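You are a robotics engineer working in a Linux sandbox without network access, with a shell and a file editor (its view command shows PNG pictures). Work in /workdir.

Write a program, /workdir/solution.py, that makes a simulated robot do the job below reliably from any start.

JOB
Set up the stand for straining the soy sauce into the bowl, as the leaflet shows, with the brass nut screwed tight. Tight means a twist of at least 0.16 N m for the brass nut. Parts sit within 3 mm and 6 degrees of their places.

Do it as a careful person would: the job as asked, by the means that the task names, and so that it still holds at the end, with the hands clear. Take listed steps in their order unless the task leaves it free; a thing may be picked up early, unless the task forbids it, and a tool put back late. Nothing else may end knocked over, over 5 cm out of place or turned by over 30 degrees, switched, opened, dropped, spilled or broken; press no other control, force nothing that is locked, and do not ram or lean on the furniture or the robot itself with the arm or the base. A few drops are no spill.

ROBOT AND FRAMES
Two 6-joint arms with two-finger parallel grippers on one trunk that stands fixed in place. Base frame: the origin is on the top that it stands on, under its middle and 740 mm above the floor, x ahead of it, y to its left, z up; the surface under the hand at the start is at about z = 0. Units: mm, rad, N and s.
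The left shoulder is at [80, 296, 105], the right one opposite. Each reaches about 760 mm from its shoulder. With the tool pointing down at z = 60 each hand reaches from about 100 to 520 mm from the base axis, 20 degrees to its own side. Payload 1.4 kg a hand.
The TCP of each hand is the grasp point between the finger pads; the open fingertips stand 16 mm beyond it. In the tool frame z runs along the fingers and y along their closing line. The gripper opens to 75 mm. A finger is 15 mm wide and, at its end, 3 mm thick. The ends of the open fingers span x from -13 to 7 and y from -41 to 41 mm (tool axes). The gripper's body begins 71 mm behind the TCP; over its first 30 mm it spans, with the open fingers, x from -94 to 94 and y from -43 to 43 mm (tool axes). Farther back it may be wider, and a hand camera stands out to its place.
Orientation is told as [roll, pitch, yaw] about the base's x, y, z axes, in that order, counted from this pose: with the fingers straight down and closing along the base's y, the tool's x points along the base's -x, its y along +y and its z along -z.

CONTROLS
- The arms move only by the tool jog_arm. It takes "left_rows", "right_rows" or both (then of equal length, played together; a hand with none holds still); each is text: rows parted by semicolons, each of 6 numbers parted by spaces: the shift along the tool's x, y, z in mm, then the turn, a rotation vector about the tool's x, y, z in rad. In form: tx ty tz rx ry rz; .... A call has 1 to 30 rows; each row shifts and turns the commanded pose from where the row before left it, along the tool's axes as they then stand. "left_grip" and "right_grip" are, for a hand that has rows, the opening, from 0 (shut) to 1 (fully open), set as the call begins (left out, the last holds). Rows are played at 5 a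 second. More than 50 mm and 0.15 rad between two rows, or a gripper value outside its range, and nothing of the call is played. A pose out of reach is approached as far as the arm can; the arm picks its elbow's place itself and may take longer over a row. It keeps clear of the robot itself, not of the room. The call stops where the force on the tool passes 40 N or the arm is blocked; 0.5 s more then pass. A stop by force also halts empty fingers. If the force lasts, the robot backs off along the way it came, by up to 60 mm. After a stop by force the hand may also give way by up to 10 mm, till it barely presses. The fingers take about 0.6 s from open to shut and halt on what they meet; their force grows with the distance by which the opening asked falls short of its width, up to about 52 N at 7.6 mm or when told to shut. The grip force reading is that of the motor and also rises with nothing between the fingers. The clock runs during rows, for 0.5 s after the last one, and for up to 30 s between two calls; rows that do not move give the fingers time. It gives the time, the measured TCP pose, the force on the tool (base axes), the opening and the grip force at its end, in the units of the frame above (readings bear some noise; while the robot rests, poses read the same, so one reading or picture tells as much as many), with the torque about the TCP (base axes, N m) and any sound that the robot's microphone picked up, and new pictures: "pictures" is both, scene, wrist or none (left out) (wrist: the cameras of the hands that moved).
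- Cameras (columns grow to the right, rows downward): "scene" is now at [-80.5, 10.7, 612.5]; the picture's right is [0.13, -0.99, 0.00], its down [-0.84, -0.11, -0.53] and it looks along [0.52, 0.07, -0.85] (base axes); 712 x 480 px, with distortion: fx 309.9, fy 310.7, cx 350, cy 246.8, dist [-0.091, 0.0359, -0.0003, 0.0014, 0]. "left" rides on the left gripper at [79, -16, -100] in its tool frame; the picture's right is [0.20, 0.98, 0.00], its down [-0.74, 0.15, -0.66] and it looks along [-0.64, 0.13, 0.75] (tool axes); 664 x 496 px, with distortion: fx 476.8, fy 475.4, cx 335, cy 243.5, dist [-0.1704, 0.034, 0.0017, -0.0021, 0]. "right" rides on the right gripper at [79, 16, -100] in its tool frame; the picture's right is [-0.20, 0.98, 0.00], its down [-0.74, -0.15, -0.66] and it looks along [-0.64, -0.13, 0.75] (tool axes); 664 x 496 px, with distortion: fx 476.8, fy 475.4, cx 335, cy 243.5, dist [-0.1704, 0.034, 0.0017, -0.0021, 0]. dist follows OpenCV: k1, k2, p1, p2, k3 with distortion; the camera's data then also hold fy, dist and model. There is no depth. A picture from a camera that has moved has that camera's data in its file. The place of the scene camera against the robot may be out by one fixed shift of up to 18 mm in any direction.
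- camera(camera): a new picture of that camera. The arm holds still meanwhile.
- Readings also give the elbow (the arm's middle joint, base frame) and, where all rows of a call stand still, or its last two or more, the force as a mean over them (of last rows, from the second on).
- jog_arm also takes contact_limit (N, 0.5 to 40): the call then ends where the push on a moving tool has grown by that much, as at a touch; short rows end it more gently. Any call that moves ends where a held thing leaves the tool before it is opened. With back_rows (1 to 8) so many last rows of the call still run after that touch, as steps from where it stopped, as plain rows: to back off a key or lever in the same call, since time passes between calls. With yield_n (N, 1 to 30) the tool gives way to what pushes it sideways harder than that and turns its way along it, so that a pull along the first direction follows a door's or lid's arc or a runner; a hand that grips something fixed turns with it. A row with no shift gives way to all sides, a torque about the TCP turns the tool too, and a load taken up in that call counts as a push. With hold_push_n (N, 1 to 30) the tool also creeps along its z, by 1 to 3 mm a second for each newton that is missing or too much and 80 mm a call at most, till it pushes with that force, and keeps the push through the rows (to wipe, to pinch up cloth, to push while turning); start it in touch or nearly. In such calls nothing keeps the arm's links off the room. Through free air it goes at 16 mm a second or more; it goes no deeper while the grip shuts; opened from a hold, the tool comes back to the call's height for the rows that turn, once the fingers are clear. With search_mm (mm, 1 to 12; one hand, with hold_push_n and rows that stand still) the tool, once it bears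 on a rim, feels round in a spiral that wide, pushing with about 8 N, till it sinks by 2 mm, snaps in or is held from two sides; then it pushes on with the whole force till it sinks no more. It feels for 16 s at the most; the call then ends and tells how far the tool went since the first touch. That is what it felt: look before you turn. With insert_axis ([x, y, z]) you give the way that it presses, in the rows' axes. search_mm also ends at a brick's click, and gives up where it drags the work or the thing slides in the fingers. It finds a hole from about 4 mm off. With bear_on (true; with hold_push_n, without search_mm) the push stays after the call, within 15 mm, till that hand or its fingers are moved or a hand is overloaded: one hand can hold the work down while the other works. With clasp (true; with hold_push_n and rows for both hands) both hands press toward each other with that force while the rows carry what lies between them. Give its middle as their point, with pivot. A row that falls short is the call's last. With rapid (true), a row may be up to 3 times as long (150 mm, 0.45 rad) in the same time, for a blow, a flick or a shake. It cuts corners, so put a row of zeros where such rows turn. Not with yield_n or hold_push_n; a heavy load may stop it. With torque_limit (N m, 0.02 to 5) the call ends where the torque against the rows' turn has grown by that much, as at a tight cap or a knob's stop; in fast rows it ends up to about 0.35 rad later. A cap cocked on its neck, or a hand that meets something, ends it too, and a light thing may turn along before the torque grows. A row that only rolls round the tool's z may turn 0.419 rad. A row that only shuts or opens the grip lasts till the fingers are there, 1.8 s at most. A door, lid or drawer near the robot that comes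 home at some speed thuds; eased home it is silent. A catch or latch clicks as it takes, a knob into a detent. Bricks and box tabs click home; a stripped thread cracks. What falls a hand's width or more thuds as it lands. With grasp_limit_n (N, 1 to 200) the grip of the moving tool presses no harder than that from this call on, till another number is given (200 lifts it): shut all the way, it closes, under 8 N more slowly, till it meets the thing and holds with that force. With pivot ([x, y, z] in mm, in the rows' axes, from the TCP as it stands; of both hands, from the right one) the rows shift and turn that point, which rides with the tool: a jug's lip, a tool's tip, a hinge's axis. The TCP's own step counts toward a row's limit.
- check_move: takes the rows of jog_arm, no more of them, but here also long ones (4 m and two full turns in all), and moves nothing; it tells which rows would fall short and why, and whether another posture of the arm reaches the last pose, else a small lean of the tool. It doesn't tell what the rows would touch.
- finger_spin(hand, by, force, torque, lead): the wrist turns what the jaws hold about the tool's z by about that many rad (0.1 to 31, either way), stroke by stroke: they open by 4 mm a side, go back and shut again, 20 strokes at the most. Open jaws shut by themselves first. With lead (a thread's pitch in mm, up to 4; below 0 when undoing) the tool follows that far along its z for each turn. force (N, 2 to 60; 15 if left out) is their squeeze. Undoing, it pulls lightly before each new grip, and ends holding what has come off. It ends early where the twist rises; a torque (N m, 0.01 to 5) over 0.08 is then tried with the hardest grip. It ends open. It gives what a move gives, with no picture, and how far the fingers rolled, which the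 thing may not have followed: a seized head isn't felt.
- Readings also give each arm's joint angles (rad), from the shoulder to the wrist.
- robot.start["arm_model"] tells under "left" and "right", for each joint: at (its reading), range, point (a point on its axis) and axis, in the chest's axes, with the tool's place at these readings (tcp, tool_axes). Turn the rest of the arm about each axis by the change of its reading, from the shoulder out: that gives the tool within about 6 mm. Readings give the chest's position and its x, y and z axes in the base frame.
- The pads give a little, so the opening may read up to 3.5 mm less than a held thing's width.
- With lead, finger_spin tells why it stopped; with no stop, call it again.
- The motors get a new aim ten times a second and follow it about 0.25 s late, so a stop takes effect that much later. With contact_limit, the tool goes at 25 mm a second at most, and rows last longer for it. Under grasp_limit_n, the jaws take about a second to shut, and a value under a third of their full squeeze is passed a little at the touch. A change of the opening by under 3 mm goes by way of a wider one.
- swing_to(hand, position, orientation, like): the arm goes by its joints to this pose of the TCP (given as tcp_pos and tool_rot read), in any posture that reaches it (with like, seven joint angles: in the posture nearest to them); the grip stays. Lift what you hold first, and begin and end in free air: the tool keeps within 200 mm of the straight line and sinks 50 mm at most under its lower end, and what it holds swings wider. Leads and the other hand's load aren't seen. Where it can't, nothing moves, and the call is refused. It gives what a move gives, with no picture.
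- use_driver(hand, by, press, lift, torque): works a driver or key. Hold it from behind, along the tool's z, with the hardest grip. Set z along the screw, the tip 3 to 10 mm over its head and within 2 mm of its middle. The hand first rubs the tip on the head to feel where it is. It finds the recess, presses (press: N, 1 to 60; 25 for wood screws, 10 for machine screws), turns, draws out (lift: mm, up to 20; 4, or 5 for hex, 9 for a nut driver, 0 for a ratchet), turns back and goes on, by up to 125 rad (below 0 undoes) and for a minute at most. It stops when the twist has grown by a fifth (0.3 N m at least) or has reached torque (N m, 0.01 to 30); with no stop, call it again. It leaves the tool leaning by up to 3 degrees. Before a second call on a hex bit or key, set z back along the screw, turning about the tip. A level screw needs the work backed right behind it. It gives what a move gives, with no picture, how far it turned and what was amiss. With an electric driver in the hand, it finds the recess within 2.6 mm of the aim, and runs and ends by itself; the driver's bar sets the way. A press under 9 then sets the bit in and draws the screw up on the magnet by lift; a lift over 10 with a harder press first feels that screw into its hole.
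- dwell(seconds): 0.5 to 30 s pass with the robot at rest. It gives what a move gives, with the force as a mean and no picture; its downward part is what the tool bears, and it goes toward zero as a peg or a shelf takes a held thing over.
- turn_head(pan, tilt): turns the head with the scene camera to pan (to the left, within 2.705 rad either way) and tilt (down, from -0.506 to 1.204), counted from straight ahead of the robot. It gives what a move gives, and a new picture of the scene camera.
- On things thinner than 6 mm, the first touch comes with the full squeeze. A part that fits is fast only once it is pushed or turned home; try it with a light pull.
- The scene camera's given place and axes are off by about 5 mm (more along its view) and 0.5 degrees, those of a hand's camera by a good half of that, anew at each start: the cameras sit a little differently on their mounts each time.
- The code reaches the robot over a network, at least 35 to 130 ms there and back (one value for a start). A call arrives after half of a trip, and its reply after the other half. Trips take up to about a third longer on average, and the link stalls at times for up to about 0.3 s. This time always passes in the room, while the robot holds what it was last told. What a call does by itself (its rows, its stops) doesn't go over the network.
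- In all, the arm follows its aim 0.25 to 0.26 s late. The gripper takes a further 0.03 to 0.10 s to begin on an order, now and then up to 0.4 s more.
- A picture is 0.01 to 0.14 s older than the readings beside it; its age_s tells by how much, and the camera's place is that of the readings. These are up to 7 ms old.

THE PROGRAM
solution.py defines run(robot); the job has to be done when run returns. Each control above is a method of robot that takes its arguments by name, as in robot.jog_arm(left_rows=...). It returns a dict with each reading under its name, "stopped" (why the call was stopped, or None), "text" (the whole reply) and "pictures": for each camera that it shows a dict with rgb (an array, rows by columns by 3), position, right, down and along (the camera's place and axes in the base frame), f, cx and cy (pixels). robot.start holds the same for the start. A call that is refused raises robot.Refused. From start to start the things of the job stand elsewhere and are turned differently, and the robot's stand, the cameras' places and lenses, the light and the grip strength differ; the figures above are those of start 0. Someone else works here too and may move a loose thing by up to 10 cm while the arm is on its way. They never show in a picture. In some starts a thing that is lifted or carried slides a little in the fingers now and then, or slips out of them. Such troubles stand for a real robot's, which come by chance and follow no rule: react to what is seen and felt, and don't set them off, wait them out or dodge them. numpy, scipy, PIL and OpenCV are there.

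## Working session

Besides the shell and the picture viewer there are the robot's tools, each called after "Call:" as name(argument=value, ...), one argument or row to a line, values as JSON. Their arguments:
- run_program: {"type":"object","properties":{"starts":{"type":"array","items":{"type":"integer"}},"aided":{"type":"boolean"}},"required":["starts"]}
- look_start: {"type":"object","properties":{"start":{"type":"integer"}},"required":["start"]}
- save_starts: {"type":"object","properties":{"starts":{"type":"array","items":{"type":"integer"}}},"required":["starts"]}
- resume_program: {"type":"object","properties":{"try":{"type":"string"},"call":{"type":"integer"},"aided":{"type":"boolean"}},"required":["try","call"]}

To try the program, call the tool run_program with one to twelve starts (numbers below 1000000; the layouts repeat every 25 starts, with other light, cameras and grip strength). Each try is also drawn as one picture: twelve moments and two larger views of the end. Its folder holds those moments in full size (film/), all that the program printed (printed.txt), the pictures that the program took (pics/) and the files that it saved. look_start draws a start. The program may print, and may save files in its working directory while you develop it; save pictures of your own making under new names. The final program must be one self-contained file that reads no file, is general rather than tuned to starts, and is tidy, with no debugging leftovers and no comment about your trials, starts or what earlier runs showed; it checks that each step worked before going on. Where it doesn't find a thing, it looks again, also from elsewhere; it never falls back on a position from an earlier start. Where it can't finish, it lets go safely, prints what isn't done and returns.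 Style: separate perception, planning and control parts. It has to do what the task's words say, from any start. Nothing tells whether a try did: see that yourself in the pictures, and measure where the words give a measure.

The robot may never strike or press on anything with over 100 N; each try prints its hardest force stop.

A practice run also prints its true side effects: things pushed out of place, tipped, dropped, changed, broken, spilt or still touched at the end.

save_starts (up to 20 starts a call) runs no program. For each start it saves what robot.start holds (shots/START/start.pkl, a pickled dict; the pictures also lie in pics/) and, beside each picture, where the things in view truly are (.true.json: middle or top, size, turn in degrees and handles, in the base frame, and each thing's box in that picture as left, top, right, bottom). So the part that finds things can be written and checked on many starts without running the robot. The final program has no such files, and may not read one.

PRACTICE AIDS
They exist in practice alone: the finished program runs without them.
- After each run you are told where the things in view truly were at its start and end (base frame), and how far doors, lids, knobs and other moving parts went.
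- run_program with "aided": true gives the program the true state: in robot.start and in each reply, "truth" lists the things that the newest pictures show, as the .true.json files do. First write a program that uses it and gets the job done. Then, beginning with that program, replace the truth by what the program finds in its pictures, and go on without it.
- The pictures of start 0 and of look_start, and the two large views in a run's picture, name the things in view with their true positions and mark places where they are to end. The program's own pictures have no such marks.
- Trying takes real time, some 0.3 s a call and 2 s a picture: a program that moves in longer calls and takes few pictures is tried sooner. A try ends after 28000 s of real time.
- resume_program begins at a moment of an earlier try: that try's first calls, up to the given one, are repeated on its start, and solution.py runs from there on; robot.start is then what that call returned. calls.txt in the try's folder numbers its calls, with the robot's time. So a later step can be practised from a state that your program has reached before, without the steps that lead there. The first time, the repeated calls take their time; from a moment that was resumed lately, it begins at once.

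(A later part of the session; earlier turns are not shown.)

```bash
cd /workdir; cat src/32_fit.py src/34_belief.py
```

```text
# =============================================================================
# Perception: fitting outlines to a picture
# =============================================================================

def visible_outline(view, solid, pose, others, spacing):
    """The contour points of a solid that neither it nor any other (solid, pose) hides."""
    outline = solid.outline(pose, spacing / view.focal[0])
    seen = apply(pose, outline[0])
    keep = view.shows(seen)
    for blocker, place in [(solid, pose), *others]:
        keep[keep] = ~blocker.hides(place, seen[keep])
    return [column[keep] for column in outline]


def direction_bins(normals):
    return np.round(np.arctan2(normals[:, 1], normals[:, 0]) * 8 / np.pi).astype(int) % 8


class Fit:
    """Moves some solids, within a joint Gaussian prior, till their outlines lie on a picture's edges.

    Poses are in the camera's axes.  The result is `step` (six numbers a solid, in its own axes),
    the `information` that the picture holds on it, and each solid's `support`.
    """

    def __init__(self, view, solids, poses, prior, others=()):
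        self.view, self.solids, self.start, self.prior, self.others = view, solids, poses, prior, list(others)
        self.step = np.zeros(len(prior))
        self.information = np.zeros_like(prior)
        self.support = np.zeros(len(solids))
        self.trace()

    @property
    def poses(self):
        return self.start @ from_step(self.step.reshape(-1, 6))

    @property
    def pull(self):
        """The slope of the picture's log likelihood at the starting poses."""
        return np.linalg.solve(self.prior, self.step) + self.information @ self.step

    def evidence(self, prior):
        """The log likelihood of the picture under another prior."""
        blend = np.eye(len(prior)) + self.information @ prior
        return 0.5 * (self.pull @ prior @ np.linalg.solve(blend, self.pull) - np.linalg.slogdet(blend)[1])

    def trace(self):
        """Pick the contour points that can be seen from the present poses."""
        placed = list(zip(self.solids, self.poses))
        self.outlines = []
        for index, (solid, pose) in enumerate(placed):
            size = solid.radius * self.view.focal[0] / norm(apply(pose, solid.middle[None])[0])
            rest = placed[:index] + placed[index + 1:] + self.others
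            self.outlines.append(visible_outline(self.view, solid, pose, rest, np.clip(size / 12, 2.5, 8)))
        self.counts = np.array([len(outline[0]) for outline in self.outlines])
        self.owners = np.repeat(np.arange(len(placed)), self.counts)

    def contours(self):
        parts = [self.view.contour(pose, *outline[:2]) for pose, outline in zip(self.poses, self.outlines)]
        pixels, normals, own_motion = (np.concatenate(column) for column in zip(*parts))
        motion = np.zeros((len(pixels), 2, len(self.solids), 6))
        motion[np.arange(len(pixels)), :, self.owners] = own_motion
        return pixels, normals, motion.reshape(len(pixels), 2, -1)

    def search(self):
        """Likely steps, found by random trials that close in on the best ones."""
        pixels, normals, motion = (array[::1 + len(self.owners) // 260] for array in self.contours())
        values, vectors = np.linalg.eigh(self.prior)
        root = vectors * np.sqrt(np.maximum(values, 0))
        _, sizes, modes = np.linalg.svd((motion @ root).reshape(-1, len(root)), full_matrices=False)
        sizes = sizes[:10] / np.sqrt(len(pixels))
        basis = root @ modes[:10].T
        if sizes[0] < 1.5:
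            return [self.step]
        moves = np.moveaxis(motion @ basis, (0, 1, 2), (2, 0, 1)).astype(np.float32)
        maps, bins, (width, height) = self.view.edge_maps.ravel(), direction_bins(normals), self.view.size

        def scores(trials):
            trials = trials.astype(np.float32)
            columns = np.clip(trials @ moves[0] + np.float32(pixels[:, 0] + 0.5), 0, width - 1).astype(np.int32)
            rows = np.clip(trials @ moves[1] + np.float32(pixels[:, 1] + 0.5), 0, height - 1).astype(np.int32)
            return maps[(rows * width + columns) * 8 + bins].sum(1) - 0.25 * (trials ** 2).sum(1)

        random = np.random.default_rng(0)
        batches = int(np.clip(np.prod(1 + sizes[:3]) / 100, 1, 10))
        trials = random.normal(size=(batches, 2000, len(sizes))) * 1.2
        marks = np.concatenate([scores(batch) for batch in trials])
        leaders = np.vstack([np.zeros(len(sizes)), trials.reshape(-1, len(sizes))[np.argsort(-marks)[:23]]])
        for reach in (4, 3, 2.5, 2, 1.5, 1):
            jitter = random.normal(size=(len(leaders), 100, len(sizes))) * np.minimum(reach / sizes / 2, 0.8)
            jitter[:, 0] = 0
            trials = leaders[:, None] + jitter
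            marks = scores(trials.reshape(-1, len(sizes))).reshape(len(leaders), -1)
            leaders = trials[np.arange(len(leaders)), marks.argmax(1)]
        chosen = []
        for leader in leaders[np.argsort(-marks.max(1))[:8]]:
            if len(chosen) < 3 and all(norm((leader - other) * sizes) > 3 for other in chosen):
                chosen.append(leader)
        return [basis @ leader for leader in chosen]

    def settle(self, widths):
        """Soft matching of contour points to nearby edges, with a shrinking capture width (pixels).

        Each solid may seem a little fatter or thinner than it is, so that thin things tell little of their distance.
        """
        if len(self.owners) < 8:
            return -np.inf
        size, stiffness = len(self.step), np.linalg.inv(self.prior)
        outward = np.vstack([outline[2] for outline in self.outlines])
        ranges = np.array([norm(apply(pose, solid.middle[None])[0]) for solid, pose in zip(self.solids, self.start)])
        firmness = np.diag(np.hypot(0.08, 0.2 * ranges / self.view.focal[0]) ** -2)
        for width in widths:
            pixels, normals, motion = self.contours()
            slopes = (motion * normals[..., None]).sum(1)
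            swelling = (slopes.reshape(len(slopes), -1, 6)[..., :3] * outward[:, None]).sum(2)
            slopes = np.c_[slopes, swelling]
            offsets, strengths = self.view.edges(pixels, normals, int(2.5 * width + 2))
            change = np.zeros(slopes.shape[1])
            for _ in range(3):
                likeness = strengths * np.exp(-0.5 * ((offsets - (slopes @ change)[:, None]) / width) ** 2)
                shares = likeness / (likeness.sum(1, keepdims=True) + 0.15)
                normal = slopes.T @ (slopes * shares.sum(1)[:, None]) / (1.5 * width) ** 2
                pull = slopes.T @ (shares * offsets).sum(1) / (1.5 * width) ** 2
                pull[:size] -= stiffness @ self.step
                change = np.linalg.solve(normal + block_diag(stiffness, firmness), pull)
            self.step = self.step + change[:size]
        shared = normal[:size, size:]
        self.information = normal[:size, :size] - shared @ np.linalg.solve(normal[size:, size:] + firmness, shared.T)
        hits = np.minimum(2 * likeness.max(1), 1)
        self.support = np.bincount(self.owners, hits, len(self.solids)) / np.maximum(self.counts, 1)
        return hits.sum() - 0.5 * self.step @ stiffness @ self.step

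    def solve(self, tries=3):
        if len(self.owners) < 8:
            return self
        starts = self.search()[:tries]
        if len(starts) > 1:
            results = []
            for self.step in starts:
                results.append((self.settle((2.0, 1.3, 0.9)), self.step))
            starts = [max(results, key=lambda result: result[0])[1]]
        self.step = starts[0]
        self.trace()
        self.settle((2.0, 1.4, 1.0))
        self.trace()
        self.settle((0.8, 0.6))
        return self
# =============================================================================
# Perception: what is believed about the arms, the cameras and the things
# =============================================================================

class Filter:
    """An extended Kalman filter whose state grows by blocks of six numbers."""

    def __init__(self):
        self.mean, self.covariance = np.zeros(0), np.zeros((0, 0))

    def add(self, covariance, mean=0.0):
        block = slice(len(self.mean), len(self.mean) + 6)
        self.mean, self.covariance = np.pad(self.mean, (0, 6)), np.pad(self.covariance, (0, 6))
        self.fade(block, 0.0, covariance)
        self.mean[block] = mean
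        return block

    def fade(self, block, kept, covariance):
        """Keep a share of what is known about a block, and fill up with fresh uncertainty."""
        self.mean[block] *= kept
        self.covariance[block] *= kept
        self.covariance[:, block] *= kept
        self.covariance[block, block] += (1 - kept ** 2) * covariance

    def linearise(self, poses_of):
        """Some poses at the present mean, and the slopes of their steps over the state."""
        size = len(self.mean)
        poses = poses_of(self.mean + 1e-5 * np.eye(size + 1, size, -1))
        return poses[0], to_step(inverse(poses[0]) @ poses[1:]).reshape(size, -1).T / 1e-5

    def absorb(self, poses_of, noise, fit):
        """Take in a fit that began from this filter's prediction."""
        before = self.mean
        for _ in range(3):
            poses, slopes = self.linearise(poses_of)
            prior = slopes @ self.covariance @ slopes.T + noise
            predicted = to_step(inverse(fit.start) @ poses).ravel() + slopes @ (before - self.mean)
            blend = np.linalg.inv(np.eye(len(prior)) + fit.information @ prior)
            self.mean = before + self.covariance @ slopes.T @ blend @ (fit.pull - fit.information @ predicted)
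        gain = self.covariance @ slopes.T
        self.covariance = self.covariance - gain @ blend @ fit.information @ gain.T
        self.covariance = (self.covariance + self.covariance.T) / 2


class Arm:
    """Where an arm and its camera truly are, given what its motors read."""
    STRAY = spread(0.6, 0.002)

    def __init__(self, belief, side):
        self.belief, self.side = belief, side
        self.foot = belief.add(spread(7, 0.012))
        self.offsets = belief.add(spread(0.015, 0.04))
        self.backlash = belief.add(spread(0.001, 0.001), (0.0047, 0.0009, 0.0005, 0.0008, 0.003, 0.003))
        self.flex = belief.add(spread(0.001, 0.003), (0, 0.0007, 0.001, 0.0075, 0.006, 0.003))
        self.mount = belief.add(spread((1.5, 1.5, 3), 0.004))
        self.stray = belief.add(self.STRAY)
        self.readings, self.lag, self.opening = np.zeros(6), np.zeros(6), FULL_OPENING
        self.load = None   # the body that it holds
        self.looks = 0     # pictures that have told where it truly is

    def note(self, readings, lag, opening):
        """Take in new readings; lag tells from -1 to 1 on which side of its command each joint rests."""
        change = abs(readings - self.readings).max() / 0.3 + abs(lag - self.lag).mean() / 4
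        self.belief.fade(self.stray, np.exp(-change), self.STRAY)
        self.readings, self.lag, self.opening = readings, lag, opening

    @property
    def play(self):
        return self.belief.mean[self.backlash]

    @property
    def posture(self):
        """The readings as they would be without play in the gears; plans are made in these terms."""
        return self.readings + self.play * self.lag

    def load_torques(self, joints):
        if self.load is None:
            return np.zeros_like(joints)
        balance = self.load.kind.centre(self.load.anchor)
        return tool_torques(joints, balance, -GRAVITY * self.load.kind.mass * UP)

    def bends(self, posture, state=None):
        """The true joint angles less the posture."""
        state = self.belief.mean if state is None else state
        return state[..., self.offsets] + state[..., self.flex] * (weight_torques(posture) + self.load_torques(posture))

    def base(self, state=None):
        state = self.belief.mean if state is None else state
        return ARM_FEET[self.side] @ from_step(state[..., self.foot])

    def pose(self, state=None):
        """The true pose of the tool."""
        state = self.belief.mean if state is None else state
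        joints = self.readings + state[..., self.backlash] * self.lag + self.bends(self.readings, state)
        return self.base(state) @ tool_pose(joints) @ from_step(state[..., self.stray])

    def lens(self, state=None):
        """The camera's pose in tool axes."""
        state = self.belief.mean if state is None else state
        return CAMERA_MOUNTS[self.side] @ from_step(state[..., self.mount])

    def camera(self, state=None):
        return self.pose(state) @ self.lens(state)

    def posture_for(self, tools):
        """The postures in which the tool would truly have these poses."""
        joints = solve_joints(inverse(self.base()) @ tools @ from_step(-self.belief.mean[self.stray]))
        return joints - self.bends(joints)

    def spheres(self):
        """Centres and radii of spheres round the whole arm as it stands."""
        links = self.base() @ link_poses(self.posture + self.bends(self.posture))
        centres, radii = hand_spheres(self.side, round(self.opening))
        return np.vstack([link_centres(links), apply(self.pose(), centres)]), np.r_[LINK_RADII, radii]


class Head:
    """Where the scene camera truly is, given where it is told to be."""
    STRAY = spread(0.3, 0.002)

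    def __init__(self, belief):
        self.belief, self.told, self.looks = belief, np.eye(4), 0
        self.foot = belief.add(spread(8, 0.002))
        self.mount = belief.add(spread((3, 3, 5), 0.008))
        self.stray = belief.add(self.STRAY)

    def note(self, told):
        self.belief.fade(self.stray, np.exp(-norm(to_step(inverse(self.told) @ told)[3:]) / 0.1), self.STRAY)
        self.told = told

    def camera(self, state=None):
        state = self.belief.mean if state is None else state
        return from_step(state[..., self.foot]) @ self.told @ from_step(state[..., self.mount] + state[..., self.stray])


class Body:
    """A thing on the table, in a hand, or seated on another thing."""

    def __init__(self, belief, kind):
        self.belief, self.kind, self.solid = belief, kind, kind.solid
        self.block = belief.add(np.eye(6))
        self.carrier, self.anchor = None, np.eye(4)
        self.slip = None   # the covariance of a sudden move on its carrier
        self.trusted = False

    def put(self, carrier, pose, covariance, slip=None):
        """Forget what was known: the thing is near this pose in its carrier's axes (None: the table's)."""
        self.carrier, self.anchor, self.slip = carrier, pose, slip
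        self.belief.fade(self.block, 0.0, covariance)

    def loosen(self, share=1.0):
        """Allow for a share of a slip."""
        self.belief.covariance[self.block, self.block] += share ** 2 * self.slip

    def relative(self, state=None):
        state = self.belief.mean if state is None else state
        return self.anchor @ from_step(state[..., self.block])

    def pose(self, state=None):
        return self.relative(state) if self.carrier is None else self.carrier.pose(state) @ self.relative(state)
```

```bash
cd /workdir; cat src/36_world.py src/38_find.py
```

```text
SEEN = 0.45   # the share of a thing's outline that must lie on edges for a picture to bear it out


class World:
    """All that is believed, and the ways in which pictures change it."""

    def __init__(self):
        self.belief = Filter()
        self.arms = {side: Arm(self.belief, side) for side in SIDES}
        self.head = Head(self.belief)
        self.bodies = []
        self.white = {}           # each camera's colour cast
        self.table_depth = None   # how far inside the table's edge each spot of the grid lies

    def add(self, kind):
        self.bodies.append(Body(self.belief, kind))
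        return self.bodies[-1]

    def view(self, name, picture):
        """A picture with the robot's own parts masked out."""
        view = View(picture)
        view.source = self.arms.get(name, self.head)
        self.recall(view)
        seen = inverse(view.source.camera())
        mask = np.zeros(view.covered.shape, np.uint8)
        for arm in self.arms.values():
            centres, radii = arm.spheres()
            own = arm is view.source
            fingers = inverse(arm.lens()) if own else seen @ arm.pose()
            mask[view.silhouette(finger_solid(arm.opening), fingers, 3)] = 1
            if own:
                mask[rack_row(view, arm):] = 1
                continue
            for centre, radius in zip(apply(seen, centres[radii > 5]), radii[radii > 5]):
                if centre[2] > radius and norm(centre[:2]) < 1.6 * centre[2]:
                    pixel = view.project(centre).astype(int).tolist()
                    cv2.circle(mask, pixel, int(radius / centre[2] * view.focal[0]) + 2, 1, -1)
        view.covered = mask > 0
        view.white = self.white.setdefault(name, view.daylight())
        return view

    def align_fingers(self, arm, picture):
        """Learn how a hand's camera sits from a picture of its empty fingers against a plain background."""
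        def poses_of(state):
            return inverse(arm.lens(state))[..., None, :, :]

        view, solid = View(picture), finger_solid(arm.opening)
        view.covered[rack_row(view, arm):] = True
        poses, slopes = self.belief.linearise(poses_of)
        noise = spread(0.15, 0.002)
        fit = Fit(view, [solid], poses, slopes @ self.belief.covariance @ slopes.T + noise).solve()
        if fit.support[0] > 0.4:
            self.belief.absorb(poses_of, noise, fit)
        return fit.support[0]

    def top_at(self, spots):
        """The height of the table, board or base at each spot."""
        heights = np.zeros(len(spots))
        for body in self.bodies:
            if body.solid in FLAT_SOLIDS:
                slab = body.solid.pieces[0]
                inside = slab.distance(apply(inverse(body.pose()), np.c_[spots, np.full(len(spots), 4.0)])) < 0
                heights[inside] = slab.vertices[:, 2].max()
        return heights

    def is_open(self, spots, skip=()):
        """Which spots are in front of the leaflet and not taken by the robot or by a known thing."""
        free = norm(spots) > 65
        for foot in ARM_FEET.values():
            free &= (abs(spots - foot[:2, 3]) > FOOT.pieces[0].vertices.max(0)[:2]).any(1)
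        for body in self.bodies:
            if body in skip or body.solid in FLAT_SOLIDS or body.carrier is not None:
                continue
            if body.kind is LEAFLET:
                x, y, _ = apply(inverse(body.pose()), np.c_[spots, np.zeros(len(spots))]).T
                free &= (x < body.solid.low[0]) | ((abs(y) > body.solid.high[1]) & (x < 0))
            else:
                hull = ConvexHull(apply(body.pose(), body.solid.vertices)[:, :2]).equations
                free &= (spots @ hull[:, :2].T + hull[:, 2]).max(1) > (-12 if body.kind in (RING_ARM, POST) else 5)
        return free

    def recall(self, view):
        """Turn the believed scene camera to where it was for a picture."""
        if view.source is self.head:
            self.head.note(view.told_pose)

    def placed(self, view, skip=()):
        """Solids and their poses in a camera's axes, for all things but some."""
        seen = inverse(view.source.camera())
        return [(body.solid, seen @ body.pose()) for body in self.bodies if body not in skip]

    def in_view(self, view, body):
        points = apply(inverse(view.source.camera()) @ body.pose(), body.solid.cloud)
        return view.shows(points).sum() >= 5

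    def register(self, view, bodies):
        """Fit things to a picture and learn from those that it bears out.  Returns each one's support."""
        self.recall(view)
        bodies = [body for body in bodies if self.in_view(view, body)]
        verdict = {}
        while bodies:
            def poses_of(state):
                return inverse(view.source.camera(state))[..., None, :, :] @ np.stack([b.pose(state) for b in bodies], -3)

            poses, slopes = self.belief.linearise(poses_of)
            noise = block_diag(*[fit_noise(view, body.solid, pose) for body, pose in zip(bodies, poses)])
            steady = slopes @ self.belief.covariance @ slopes.T + noise
            slips = {body: slopes[:, body.block] @ body.slip @ slopes[:, body.block].T
                     for body in self.bodies if body.slip is not None}
            fit = Fit(view, [body.solid for body in bodies], poses, steady + sum(slips.values()),
                      self.placed(view, bodies)).solve()
            verdict.update({body: support for body, support, count in zip(bodies, fit.support, fit.counts) if count >= 25})
            good = (fit.support >= SEEN) & (fit.counts >= 10)
            if good.all():
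                for body in slipped(fit, steady, slips):
                    body.loosen()
                self.belief.absorb(poses_of, noise, fit)
                view.source.looks += 1
                break
            bodies = list(itertools.compress(bodies, good))
        return verdict

    def relocate(self, view, body, candidates, covariance, least=0.6):
        """Seek a carried thing near some poses in its carrier's axes.  Returns whether it was found."""
        carrier = inverse(view.source.camera()) @ body.carrier.pose()
        fits = [Fit(view, [body.solid], pose[None], covariance, self.placed(view, [body])).solve(tries=1)
                for pose in carrier @ candidates]
        best = max(fits, key=lambda fit: fit.support[0] * fit.counts[0] / (fit.counts[0] + 20))
        if best.support[0] < least or best.counts[0] < 25:
            return False
        body.put(body.carrier, inverse(carrier) @ best.poses[0], covariance, body.slip)
        return self.register(view, [body]).get(body, 0.0) >= SEEN


def slipped(fit, prior, slips):
    """The things that have slipped: those whose slips, added to a prior, explain a fit better."""
    slips = dict(slips)
    while slips:
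        body = max(slips, key=lambda each: fit.evidence(prior + slips[each]))
        if fit.evidence(prior + slips[body]) < fit.evidence(prior) + 1:
            return
        prior = prior + slips.pop(body)
        yield body


def rack_row(view, arm):
    """The row of a hand's picture below which its own gripper's body may show."""
    return int(view.project(apply(inverse(arm.lens()), np.array([(7.0, 0, -62)])))[0, 1]) - 25


def fit_noise(view, solid, pose):
    """What a fitted pose is off by however many edges bear it out: blur and the model's own errors."""
    middle = apply(pose, solid.middle[None])[0]
    across = 0.08 + 0.12 * norm(middle) / view.focal[0]
    ray = pose[:3, :3].T @ unit(middle)
    noise = spread(across, across / solid.radius)
    noise[:3, :3] += np.outer(ray, ray) * (across * norm(middle) / solid.radius) ** 2
    return carried(shift(*solid.middle), noise)
# =============================================================================
# Perception: finding things
# =============================================================================

TABLE_SHAPE = (220, 90)
TABLE_GRID = np.stack(np.meshgrid(np.arange(TABLE_SHAPE[1]), np.arange(TABLE_SHAPE[0]) - 110), -1).reshape(-1, 2) * 8.0


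@dataclass
class Sighting:
    score: float
    pose: np.ndarray


def resting_spread(kind, pose):
    """How far a sighted thing may be from its resting pose: loose parts can lie tilted on an edge."""
    upright = spread((4, 4, 3), (0.1, 0.1, 0.12)) if kind.width else spread((8, 8, 0.3), (0.002, 0.002, 0.04))
    middle = apply(pose, kind.solid.middle[None])[0]
    return carried(inverse(pose) @ shift(*middle), upright)


def facing_patches(view, solid, pose):
    """Pixels of a solid's coloured patches that face the camera, by colour."""
    points, normals, colours, _ = solid.patches
    seen = apply(pose, points)
    keep = ((normals @ pose[:3, :3].T * unit(seen)).sum(1) < -0.25) & view.shows(seen)
    keep[keep] = ~solid.hides(pose, seen[keep])
    return {name: view.project(seen[keep & (colours == name)]) for name in np.unique(colours[keep])}


def colour_match(view, patches, moves=np.zeros((1, 2))):
    shares = [view.lookup(view.colour(name), pixels[:40] + moves[:, None] if len(pixels) < 40 else
                          pixels[::len(pixels) // 20] + moves[:, None]).mean(1) for name, pixels in patches.items()]
    return np.mean(shares, 0) if shares else np.zeros(len(moves))


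def colour_marks(world, view, kind):
    """For each spot of the table, how much a picture shows a patch of a thing's colour and size there."""
    seen, solid = inverse(view.source.camera()), kind.solid
    colour = view.colour(kind.colour).copy()
    for body in world.bodies:
        if body.kind in (TUB, BASE) and kind.width:
            colour[view.silhouette(body.solid, seen @ body.pose(), 1)] *= 0.3
    points = apply(seen, np.c_[TABLE_GRID, np.full(len(TABLE_GRID), solid.middle[2] + 4)])
    pixels, sums = view.project(points), cv2.integral(colour)
    half = np.sort(solid.high - solid.low)[1] / 2 * view.focal[0] / np.maximum(points[:, 2:], 20)

    def mean_within(reach):
        (left, top), (right, bottom) = (np.clip(pixels + way * reach + 1, 0, view.size).astype(int).T for way in (-1, 1))
        total = sums[bottom, right] - sums[top, right] - sums[bottom, left] + sums[top, left]
        return total / np.maximum((right - left) * (bottom - top), 1)

    return (mean_within(0.8 * half) - mean_within(1.8 * half)) * view.shows(points)


def table_spots(world, views):
    """Which spots of the grid lie on the table: those within the hull of all the wood and boards seen."""
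    wood = np.zeros(len(TABLE_GRID), bool)
    for view in views:
        points = apply(inverse(view.told_pose), np.c_[TABLE_GRID, np.zeros(len(TABLE_GRID))])
        wood |= view.shows(points) & (view.lookup(cv2.blur(view.colour("wood"), (7, 7)), view.project(points)) > 0.7)
    wood |= world.top_at(TABLE_GRID) > 0
    count, labels = cv2.connectedComponents(wood.reshape(TABLE_SHAPE).astype(np.uint8))
    largest = np.bincount(labels.ravel(), minlength=2)[1:].argmax() + 1
    hull = ConvexHull(TABLE_GRID[labels.ravel() == largest]).equations
    return -(TABLE_GRID @ hull[:, :2].T + hull[:, 2]).max(1)


def likely_spots(world, views, kind, skip, vain):
    """The free spots that best match a thing's colour, each with the view that shows it most fully."""
    marks = []
    for view in views:
        world.recall(view)
        marks.append(colour_marks(world, view, kind))
    marks = np.max(marks, 0) * (world.is_open(TABLE_GRID, skip) & (world.table_depth > 0) if kind.width else 1)
    for spot in vain:
        marks[norm(TABLE_GRID - spot) < 40] = 0
    for _ in range(8):
        if marks.max() < 0.02:
            return
        spot = TABLE_GRID[marks.argmax()]
        marks[norm(TABLE_GRID - spot) < max(kind.solid.radius, 30)] = 0
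        yield spot, clearest_view(views, spot, kind.solid.radius)


def clearest_view(views, spot, radius):
    points = apply(shift(*spot, 15) @ circle(12), np.array([(radius, 0, 0), (radius / 2, 0, 0)])).reshape(-1, 3)
    seen = [apply(inverse(view.told_pose), points) for view in views]
    return views[np.argmax([view.shows(ring).mean() + 0.1 * unit(ring)[:, 2].mean() for view, ring in zip(views, seen)])]


def guesses_near(world, view, kind, spot, reach, groups):
    """Resting poses within reach of a spot, scored by how the picture's edges and colours suit them."""
    camera, solid = view.source.camera(), kind.solid
    place = shift(*spot, world.top_at(spot[None])[0] if kind.width else 0.0)
    scale = view.focal[0] / norm(place[:3, 3] + solid.middle[2] * UP - camera[:3, 3])
    factor = min(1.0, 38 / (scale * solid.radius))
    small = view.shrunk(factor) if factor < 0.9 else view
    span = reach * scale * small.size[0] / view.size[0]
    moves = np.stack(np.meshgrid(*[np.arange(-span, span + 1, 1.5)] * 2), -1).reshape(-1, 2)
    width, height = small.size
    guesses = []
    for unusual, group in enumerate(kind.resting_poses[:groups]):
        for pose in place @ group:
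            seen = inverse(camera) @ pose
            outline = visible_outline(small, solid, seen, (), 2.5)
            if len(outline[0]) < 12:
                continue
            pixels, normals, _ = small.contour(seen, *outline[:2])
            columns, rows = (np.clip(pixels[:, axis] + moves[:, axis, None] + 0.5, 0, last).astype(np.int32)
                             for axis, last in enumerate((width - 1, height - 1)))
            edges = small.edge_maps.ravel()[(rows * width + columns) * 8 + direction_bins(normals)]
            marks = 3 * edges.sum(1) / (len(pixels) + 10) + 0.5 * colour_match(small, facing_patches(small, solid, seen), moves)
            middle = apply(pose, solid.middle[None])[0]
            pixel = small.project(apply(seen, solid.middle[None])[0]) + moves[marks.argmax()]
            ray = camera[:3, :3] @ small.rays(pixel)[0]
            moved = camera[:3, 3] + ray * (middle[2] - camera[2, 3]) / ray[2] - middle
            guesses.append(Sighting(marks.max() - 0.05 * bool(unusual), shift(*moved) @ pose))
    return guesses


def examine(world, view, kind, guess, skip):
    """Refine a guess at full resolution and score it anew."""
    camera, solid = view.source.camera(), kind.solid
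    seen = inverse(camera) @ guess.pose
    prior = resting_spread(kind, guess.pose)
    blockers = [(other, pose) for other, pose in world.placed(view, skip) if other not in FLAT_SOLIDS]
    fit = Fit(view, [solid], seen[None], prior, blockers).solve(tries=1)
    if fit.counts[0] < 12:
        return Sighting(0.0, guess.pose)
    pixels, normals, _ = fit.contours()
    standout = view.lookup(view.edge_maps, pixels)[np.arange(len(pixels)), direction_bins(normals)].mean()
    edges = (0.6 * fit.support[0] + 1.4 * standout) * fit.counts[0] / (fit.counts[0] + 10)
    unlikely = 0.003 * fit.step @ np.linalg.solve(prior, fit.step) + 0.04 * (tilt_of(guess.pose) > 0.1)
    colours = colour_match(view, facing_patches(view, solid, fit.poses[0]))[0]
    cloud = apply(fit.poses[0], solid.cloud)
    taken = max([(other.distance(apply(inverse(pose), cloud)) < 3).mean() for other, pose in blockers], default=0)
    return Sighting(edges + 0.4 * colours - unlikely - 2 * max(taken - 0.1, 0), camera @ fit.poses[0])


def sight(world, view, kind, spot, reach, skip=(), groups=None, tries=3):
    """The best-fitting pose of a thing near a spot; groups limits how many ways of lying are tried."""
    world.recall(view)
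    guesses = sorted(guesses_near(world, view, kind, spot, reach, groups), key=lambda guess: -guess.score)
    guesses = [guess for guess in guesses[:tries] if guess.score > max(0.3, guesses[0].score - 0.3)]
    sightings = [examine(world, view, kind, guess, skip) for guess in guesses]
    return max(sightings, key=lambda sighting: sighting.score, default=Sighting(0.0, shift(*spot, 0)))


def find(world, views, kind, skip=(), vain=()):
    """The best sighting of a thing anywhere in some views: first as it usually stands, then in any way.

    Spots where it has been sought in vain are left out.
    """
    best = Sighting(0.0, np.eye(4))
    for groups in (1, None):
        for spot, view in likely_spots(world, views, kind, skip, vain):
            sighting = sight(world, view, kind, spot, 20 if kind.width else 80, skip, groups)
            best = max(best, sighting, key=lambda each: each.score)
            if best.score > 1.0:
                break
        if best.score > 0.85:
            break
    return best
```

```bash
cd /workdir; cat src/40_room.py src/42_plans.py
```

```text
# =============================================================================
# Planning: free space and routes
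# =============================================================================

JOINT_REACH_LOW = np.array([-2.0, -1.2, 0.45, -1.465, -1.35, -1.87])
JOINT_REACH_HIGH = np.array([2.0, 1.95, 2.9, 1.465, 1.35, 1.87])
ROUTE_GAP = 18.0


@dataclass
class Obstacle:
    low: np.ndarray
    high: np.ndarray
    distance: object

    @classmethod
    def of_solid(cls, solid, pose, margin=0.0):
        corners, back = apply(pose, solid.corners), inverse(pose)
        return cls(corners.min(0) - margin, corners.max(0) + margin,
                   lambda points: solid.distance(apply(back, points)) - margin)

    @classmethod
    def of_capsule(cls, start, end, radius):
        start, end = np.array(start, float), np.array(end, float)
        return cls(np.minimum(start, end) - radius, np.maximum(start, end) + radius,
                   lambda points: segment_distance(points, start, end) - radius)

    @classmethod
    def of_spheres(cls, centres, radii):
        def distance(points):
            return np.min([norm(points - centre) - radius for centre, radius in zip(centres, radii)], 0)

        return cls((centres - radii[:, None]).min(0), (centres + radii[:, None]).max(0), distance)


def gaps_to(obstacles, points, radii, enough):
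    """For each set of spheres, the gap to the nearest obstacle; gaps beyond enough are not told apart."""
    gaps = np.full(len(points), float(enough))
    points, reach = np.ascontiguousarray(np.moveaxis(points, 2, 0), np.float32), np.float32(radii + enough)
    low, high = points - reach, points + reach
    lowest, highest = low.min(2).T, high.max(2).T
    for obstacle in obstacles:
        near = np.nonzero((lowest < obstacle.high).all(1) & (highest > obstacle.low).all(1) & (gaps > -15))[0]
        within = (low[:, near] < obstacle.high[:, None, None]) & (high[:, near] > obstacle.low[:, None, None])
        rows, columns = np.nonzero(within.all(0))
        if len(rows):
            np.minimum.at(gaps, near[rows], obstacle.distance(points[:, near[rows], columns].T) - radii[columns])
    return gaps


def arm_obstacles(arm):
    """An arm as it stands, with what it holds."""
    centres, radii = arm.spheres()
    groups = [slice(0, 7), slice(7, len(LINK_RADII)), np.nonzero(radii[len(LINK_RADII):] > 5)[0] + len(LINK_RADII)]
    fingers = apply(arm.pose(), np.array([(x, y * (arm.opening / 2 + 5), z) for y in (-1, 1)
                                          for x, z in [(-3, 4), (-14, -22), (-15, -48), (-50, -48)]]))
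    return ([Obstacle.of_spheres(centres[group], radii[group]) for group in groups]
            + [Obstacle.of_spheres(fingers, np.tile([13.0, 23.0, 26.0, 26.0], 2))]
            + [Obstacle.of_solid(body.solid, body.pose()) for body in [arm.load] if body])


def strain(postures):
    """How awkward postures are: near the ends of the joints, or far out.  Infinite where out of reach."""
    margins = np.minimum(postures - JOINT_REACH_LOW, JOINT_REACH_HIGH - postures)
    wrist = (UPPER_ARM * np.sin(postures[..., 1]) - FOREARM_RISE * np.cos(postures[..., 1] + postures[..., 2])
             + FOREARM * np.sin(postures[..., 1] + postures[..., 2]))
    costs = (np.exp(-np.maximum(margins, 0) / 0.12).sum(-1) + 0.3 * postures[..., 4] ** 2 + 0.08 * postures[..., 5] ** 2
             + (wrist / 450) ** 2 + np.exp(-wrist / 40))
    return np.where((margins > 0).all(-1) & (wrist > -10), costs, np.inf)


class Room:
    """What one arm has to keep clear of."""

    def __init__(self, world, arm, skip=(), alone=False):
        self.arm, self.base, self.bends = arm, arm.base(), arm.bends(arm.posture)
        self.doubt = 24.0 * 0.3 ** arm.looks
        self.obstacles = [Obstacle.of_solid(body.solid, body.pose(), 0 if body.trusted else 8) for body in world.bodies
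                          if body not in skip and body.carrier not in world.arms.values()]
        self.obstacles += [Obstacle.of_capsule(*capsule) for capsule in MAST]
        for other in world.arms.values():
            x, y, z = ARM_FEET[other.side][:3, 3]
            self.obstacles.append(Obstacle.of_solid(FOOT, shift(x, y, 0)))
            if other is not arm and not alone:
                self.obstacles += arm_obstacles(other)

    def postures(self, tools):
        return solve_joints(inverse(self.base) @ tools) - self.bends

    def tools(self, postures):
        return self.base @ tool_pose(postures + self.bends)

    def gaps_of(self, points, radii, enough):
        """For each set of spheres, the gap to the table or the nearest obstacle."""
        gaps = gaps_to(self.obstacles, points, radii, enough + self.doubt)
        return np.minimum(gaps, (points[..., 2] - radii).min(1)) - self.doubt

    def gaps(self, postures, opening, cargo=np.zeros((0, 3)), enough=12.0):
        """The gap that the arm, its hand and some carried points (tool axes) leave in each posture."""
        if len(postures) > 600:
            return np.concatenate([self.gaps(chunk, opening, cargo, enough) for chunk in np.array_split(postures, 2)])
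        links = self.base @ link_poses(postures + self.bends)
        centres, radii = hand_spheres(self.arm.side, round(opening))
        centres, radii = np.vstack([centres, cargo]), np.r_[radii, np.zeros(len(cargo))]
        hand, moving = apply(links[:, 5] @ WRIST_TO_TOOL, centres), LINK_INDEX > 1
        gaps = self.gaps_of(np.concatenate([link_centres(links)[:, moving], hand], 1),
                            np.r_[LINK_RADII[moving], radii], enough)
        outer = (radii > 5) | (np.arange(len(radii)) % 4 == 0)
        own = segment_distance(hand[:, outer], links[:, 1, None, :3, 3], links[:, 2, None, :3, 3]) - radii[outer]
        return np.minimum(gaps, own.min(1) - 45)

    def route(self, goal):
        """Corners of a short joint path to a posture, found in a road map whose edges are checked on demand."""
        arm, start = self.arm, self.arm.posture
        cargo = apply(arm.load.relative(), arm.load.solid.cloud) if arm.load else np.zeros((0, 3))

        def gaps(postures):
            return self.gaps(postures, arm.opening, cargo, ROUTE_GAP)

        ends = np.array([start, goal])
        end_gaps, end_marks = gaps(ends) - 2.5, self.marks(ends)

        def is_free(postures):
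            away = norm(self.marks(postures)[:, None] - end_marks).max(2)
            return gaps(postures) >= np.minimum((end_gaps + 0.12 * np.maximum(away - 15, 0)).min(1), ROUTE_GAP - 0.1)

        def edge_is_free(a, b):
            length = norm(np.diff(self.marks(np.linspace(a, b, 6)), axis=0)).max(1).sum()
            return is_free(np.linspace(a, b, 2 + int(length / 7))).all()

        if edge_is_free(start, goal):
            return ends
        for count in (60, 200):
            nodes = self.waypoints(ends, count)
            nodes = np.vstack([ends, nodes[is_free(nodes)]])
            marks = self.marks(nodes)
            lengths = norm(marks[:, None] - marks).mean(2) + 40 * norm(nodes[:, None] - nodes) + 30
            lengths[0, 1] = lengths[1, 0] = np.inf
            checked = np.zeros(lengths.shape, bool)
            for _ in range(3 * count):
                total, previous = dijkstra(lengths, indices=1, return_predecessors=True)
                if not np.isfinite(total[0]):
                    break
                path = [0]
                while path[-1] != 1:
                    path.append(previous[path[-1]])
                for a, b in zip(path, path[1:]):
                    if not (checked[a, b] or edge_is_free(nodes[a], nodes[b])):
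                        lengths[a, b] = lengths[b, a] = np.inf
                        break
                    checked[a, b] = checked[b, a] = True
                else:
                    return nodes[path]
        raise Setback(f"no free route for the {arm.side} arm")

    def marks(self, postures):
        """Three points of the hand, by which its travel is measured."""
        return apply(self.tools(postures), np.array([(0.0, 0, 10), (80, 0, -100), (-44, 0, -166)]))

    def waypoints(self, ends, count):
        """Postures that may lead round obstacles: the ends backed off or raised, and others between them."""
        tools = self.tools(ends)
        eased = [shift(0, 0, rise) @ tools @ shift(0, 0, -back) for rise in (0, 40, 90, 160) for back in (0, 50, 110)]
        eased = self.postures(np.concatenate(eased[1:]))
        eased = np.vstack([eased[np.isfinite(strain(eased))], PARKED, [(end[0], *PARKED[1:]) for end in ends]])
        pairs = np.vstack([ends, eased])[RANDOM.integers(len(eased) + 2, size=(2, count))]
        mixed = pairs[0] + (pairs[1] - pairs[0]) * RANDOM.random((count, 1)) + RANDOM.normal(size=(count, 6)) * 0.18
        return np.vstack([eased, np.clip(mixed, JOINT_REACH_LOW, JOINT_REACH_HIGH)])
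# =============================================================================
# Planning: grips, regrasps and viewpoints
# =============================================================================

STAND_OFF = 50.0                                                # the straight way in and out along the fingers
JAW_ROOM = 18.0                                                 # opening beyond a part's width
LIFT = 30.0                                                     # the straight way up from the table
PAD_POINTS = [(-4.0, 0.0, 0.0), (-1.0, 5.0, 0.2), (1.5, 10.0, 0.8)]   # x and z on the pad, and their cost
REGRASP_COST = 20.0


def opening_for(kind):
    return min(kind.width + JAW_ROOM, FULL_OPENING)


@lru_cache(maxsize=None)
def grips_for(kind):
    """Tool poses in a part's axes at which only the pads touch it, and the cost of each."""
    leans = np.radians([*range(-165, -24, 15), *range(-24, 90, 6), *range(90, 181, 15)])
    leans = leans[abs(leans) <= kind.lean]
    pad_x, pad_z, pad_costs = np.array(PAD_POINTS).T
    grips = products(kind.pinches, turn(Y, -leans), DOWN, shift(-pad_x, 0, -pad_z))
    costs = np.tile(pad_costs * (0.5 + (kind.width / 28) ** 2), len(grips) // len(pad_costs))
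    part = [Obstacle.of_solid(kind.solid, np.eye(4))]
    for opening, back, needed in [(kind.width + 6, 0, 1.0)] + [(opening_for(kind), back, 4.0) for back in (0, 20)]:
        centres, radii = hand_spheres(None, round(opening))
        gaps = np.concatenate([gaps_to(part, apply(some, centres - back * UP), radii, 5.0)
                               for some in np.array_split(grips, 1 + len(grips) // 500)])
        grips, costs = grips[gaps > needed], costs[gaps > needed]
    return grips, costs


def hold_costs(room, kind, tools, rise, least_gap=2.0):
    """The cost of holding a part at each tool pose, with the way in, the way out and a straight rise."""
    shape, tools = tools.shape[:-2], tools.reshape(-1, 4, 4)
    wide, shut = opening_for(kind), kind.width
    ways = [(0, 0, wide), (0, STAND_OFF, wide), (rise, 0, shut), (0, 0, shut), (0, STAND_OFF / 2, wide)]
    ways += [(height, 0, shut) for height in np.linspace(0, rise, int(rise / 35) + 2)[1:-1]]
    alive, costs, gaps = np.nonzero(tools[:, 2, 2] < 0.2)[0], np.zeros(len(tools)), np.full(len(tools), np.inf)
    for up, back, _ in ways[:3]:
        costs[alive] += strain(room.postures(shift(0, 0, up) @ tools[alive] @ shift(0, 0, -back))) / 3
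        alive = alive[np.isfinite(costs[alive])]
    for up, back, opening in ways:
        if not len(alive):
            break
        postures = room.postures(shift(0, 0, up) @ tools[alive] @ shift(0, 0, -back))
        gaps[alive] = np.minimum(gaps[alive], room.gaps(postures, opening))
        alive = alive[gaps[alive] > least_gap]
    result = np.full(len(tools), np.inf)
    result[alive] = costs[alive] + 4 * np.exp(-gaps[alive] / 3.5)
    return result.reshape(shape)


@dataclass
class Stop:
    """A pose to which a part may be taken, and what it still costs to get it from there to its seat."""
    pose: np.ndarray
    rise: float
    value: float = 0.0


class Transfer:
    """The cheapest way to bring a part to its seat: straight, or by setting it down and taking it anew."""

    def __init__(self, world, part, seat, rise):
        self.world, self.part, self.kind = world, part, part.kind
        self.rooms = {side: Room(world, arm, [part], alone=True) for side, arm in world.arms.items()}
        self.grips, self.grip_costs = grips_for(self.kind)
        self.seat = Stop(seat, rise)
        self.stops, self.spare = [self.seat], spare_poses(world, part)
        self.onward = {side: self.costs_at(side, self.seat, self.grips).min(1) for side in SIDES}

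    def costs_at(self, side, stop, grips, least_gap=2.0):
        """Costs by grip and by symmetry of the part."""
        tools = stop.pose @ self.kind.symmetry @ grips[:, None]
        return hold_costs(self.rooms[side], self.kind, tools, stop.rise, least_gap)

    def best_pick(self, stop):
        """The cost, the side and the tool pose of the best way to take the part on from a stop."""
        choices = [(np.inf, "", None)]
        for side, onward in self.onward.items():
            useful = np.isfinite(onward)
            if useful.any():
                costs = self.costs_at(side, stop, self.grips[useful]) + (onward + self.grip_costs)[useful, None]
                grip, turned = np.unravel_index(costs.argmin(), costs.shape)
                choices.append((costs.min(), side, stop.pose @ self.kind.symmetry[turned] @ self.grips[useful][grip]))
        return min(choices, key=lambda choice: choice[0])

    def widen(self):
        """Allow the part to be set down in some more places."""
        poses = next(self.spare, None)
        if poses is None:
            raise Setback("no way was found to hold it")
        stops = [Stop(pose, LIFT) for pose in poses]
        for stop in stops:
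            stop.value = REGRASP_COST + self.best_pick(stop)[0]
        stops = [stop for stop in stops if np.isfinite(stop.value)]
        some = RANDOM.permutation(len(self.grips))[:400]
        for stop, (side, onward) in itertools.product(stops, self.onward.items()):
            onward[some] = np.minimum(onward[some], self.costs_at(side, stop, self.grips[some]).min(1) + stop.value)
        self.stops += stops

    def pick(self, rise):
        """The side and the tool pose with which to take the part where it lies."""
        while True:
            cost, side, tool = self.best_pick(Stop(self.part.pose(), rise))
            if np.isfinite(cost):
                return side, tool
            self.widen()

    def destination(self, side):
        """The stop to go to with the part as it is held, and the part's pose there."""
        grip = inverse(self.part.relative())[None]
        while True:
            for stop in sorted(self.stops, key=lambda stop: stop.value):
                costs = self.costs_at(side, stop, grip, least_gap=-1.0)[0]
                if np.isfinite(costs.min()):
                    return stop, stop.pose @ self.kind.symmetry[costs.argmin()]
            self.widen()


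def clear_places(world, part):
    """Level places with room round them, best first, spread over the part of the table that the arms reach."""
    heights = world.top_at(TABLE_GRID).reshape(TABLE_SHAPE).astype(np.float32)
    free = (world.is_open(TABLE_GRID, [part]) & (world.table_depth > 20)).reshape(TABLE_SHAPE) & (heights < BASE_HEIGHT)
    level = cv2.morphologyEx(heights, cv2.MORPH_GRADIENT, np.ones((3, 3))) == 0
    space, flat = (8 * cv2.distanceTransform(mask.astype(np.uint8), cv2.DIST_L2, 3).ravel() for mask in (free, level))
    radius = min(part.solid.radius, 45)
    marks = np.minimum(space - radius, 50) + 0.3 * np.minimum(flat, 90) - 0.15 * norm((TABLE_GRID - (330, 0)) * (1.5, 0.6))
    marks[(flat < radius + 4) | (space < radius + 15) | (TABLE_GRID[:, 0] > 470)] = -np.inf
    places = []
    while len(places) < 16 and np.isfinite(marks.max()):
        places.append(shift(*TABLE_GRID[marks.argmax()], heights.ravel()[marks.argmax()]))
        marks[norm(TABLE_GRID - places[-1][:2, 3]) < 80] = -np.inf
    return places


def spare_poses(world, part):
    """Batches of poses in which a part could be set down safely: first the usual way, then in other ways."""
    places, room = clear_places(world, part), Room(world, world.arms["left"], [part], alone=True)
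    for group, first in itertools.product(part.kind.resting_poses[not part.kind.stands:], range(0, len(places), 4)):
        poses = products(places[first:first + 4], group[RANDOM.integers(2) if len(group) > 1 else 0::2])
        clouds = apply(poses, part.solid.cloud)
        tops = world.top_at(clouds[..., :2].reshape(-1, 2)).reshape(len(poses), -1)
        gaps = gaps_to(room.obstacles, clouds + 16 * UP, np.zeros(clouds.shape[1]), 16.0)
        yield poses[(np.ptp(tops, axis=1) == 0) & (gaps > 14)]


def longest_stroke(room, kind, seat, grip):
    """The headings between which a held part can be turned clockwise about its upright axis."""
    headings = np.arange(72) * np.pi / 36
    free = np.isfinite(hold_costs(room, kind, seat @ turn(Z, headings) @ grip, 12.0, least_gap=0.0))
    runs = [next((length for length in range(72) if not free[first - length]), 72) for first in range(72)]
    first = int(np.argmax(runs))
    return headings[first], headings[first] - max(runs[first] - 1, 0) * np.pi / 36


def viewpoints(room, target, distance, elevation, unlike=()):
    """Postures, best first, in which a hand's camera has a clear view of a point.

    The wished distance and elevation are met where the arm can; so is the wish to look
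    across some directions.
    """
    azimuths, elevations, ranges, rolls = (axis.ravel() for axis in np.meshgrid(
        np.arange(24) * np.pi / 12, np.radians([6, 15, 25, 35, 45, 55, 68]),
        distance * np.array([0.85, 1, 1.25, 1.6]), np.radians([0, 30, -30, 60, -60, 90, -90])))
    sights = shift(*target) @ turn(Z, azimuths) @ turn(Y, elevations + np.pi / 2)
    cameras = sights @ shift(0, 0, -ranges) @ turn(Z, rolls - np.pi / 2) @ turn(X, -0.16)
    postures = room.postures(cameras @ inverse(room.arm.lens()))
    costs = (0.4 * strain(postures) + 4 * np.log(ranges / distance) ** 2 + 2.5 * (elevations - elevation) ** 2
             + 0.1 * norm(np.nan_to_num(postures) - room.arm.posture))
    for direction in unlike:
        costs += 3 * (sights[:, :3, 2] @ direction) ** 4
    order = np.argsort(costs)[:min(400, np.isfinite(costs).sum())]
    rays = apply(sights[order], np.linspace(-45, -0.75 * distance, 12)[:, None] * UP)
    costs[order] += 0.25 * (14 - room.gaps_of(rays, np.zeros(12), 14.0))
    order = order[room.gaps(postures[order], FULL_OPENING, enough=31.0) > 30]
    return [(costs[index], postures[index]) for index in sorted(order, key=lambda index: costs[index])]
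```

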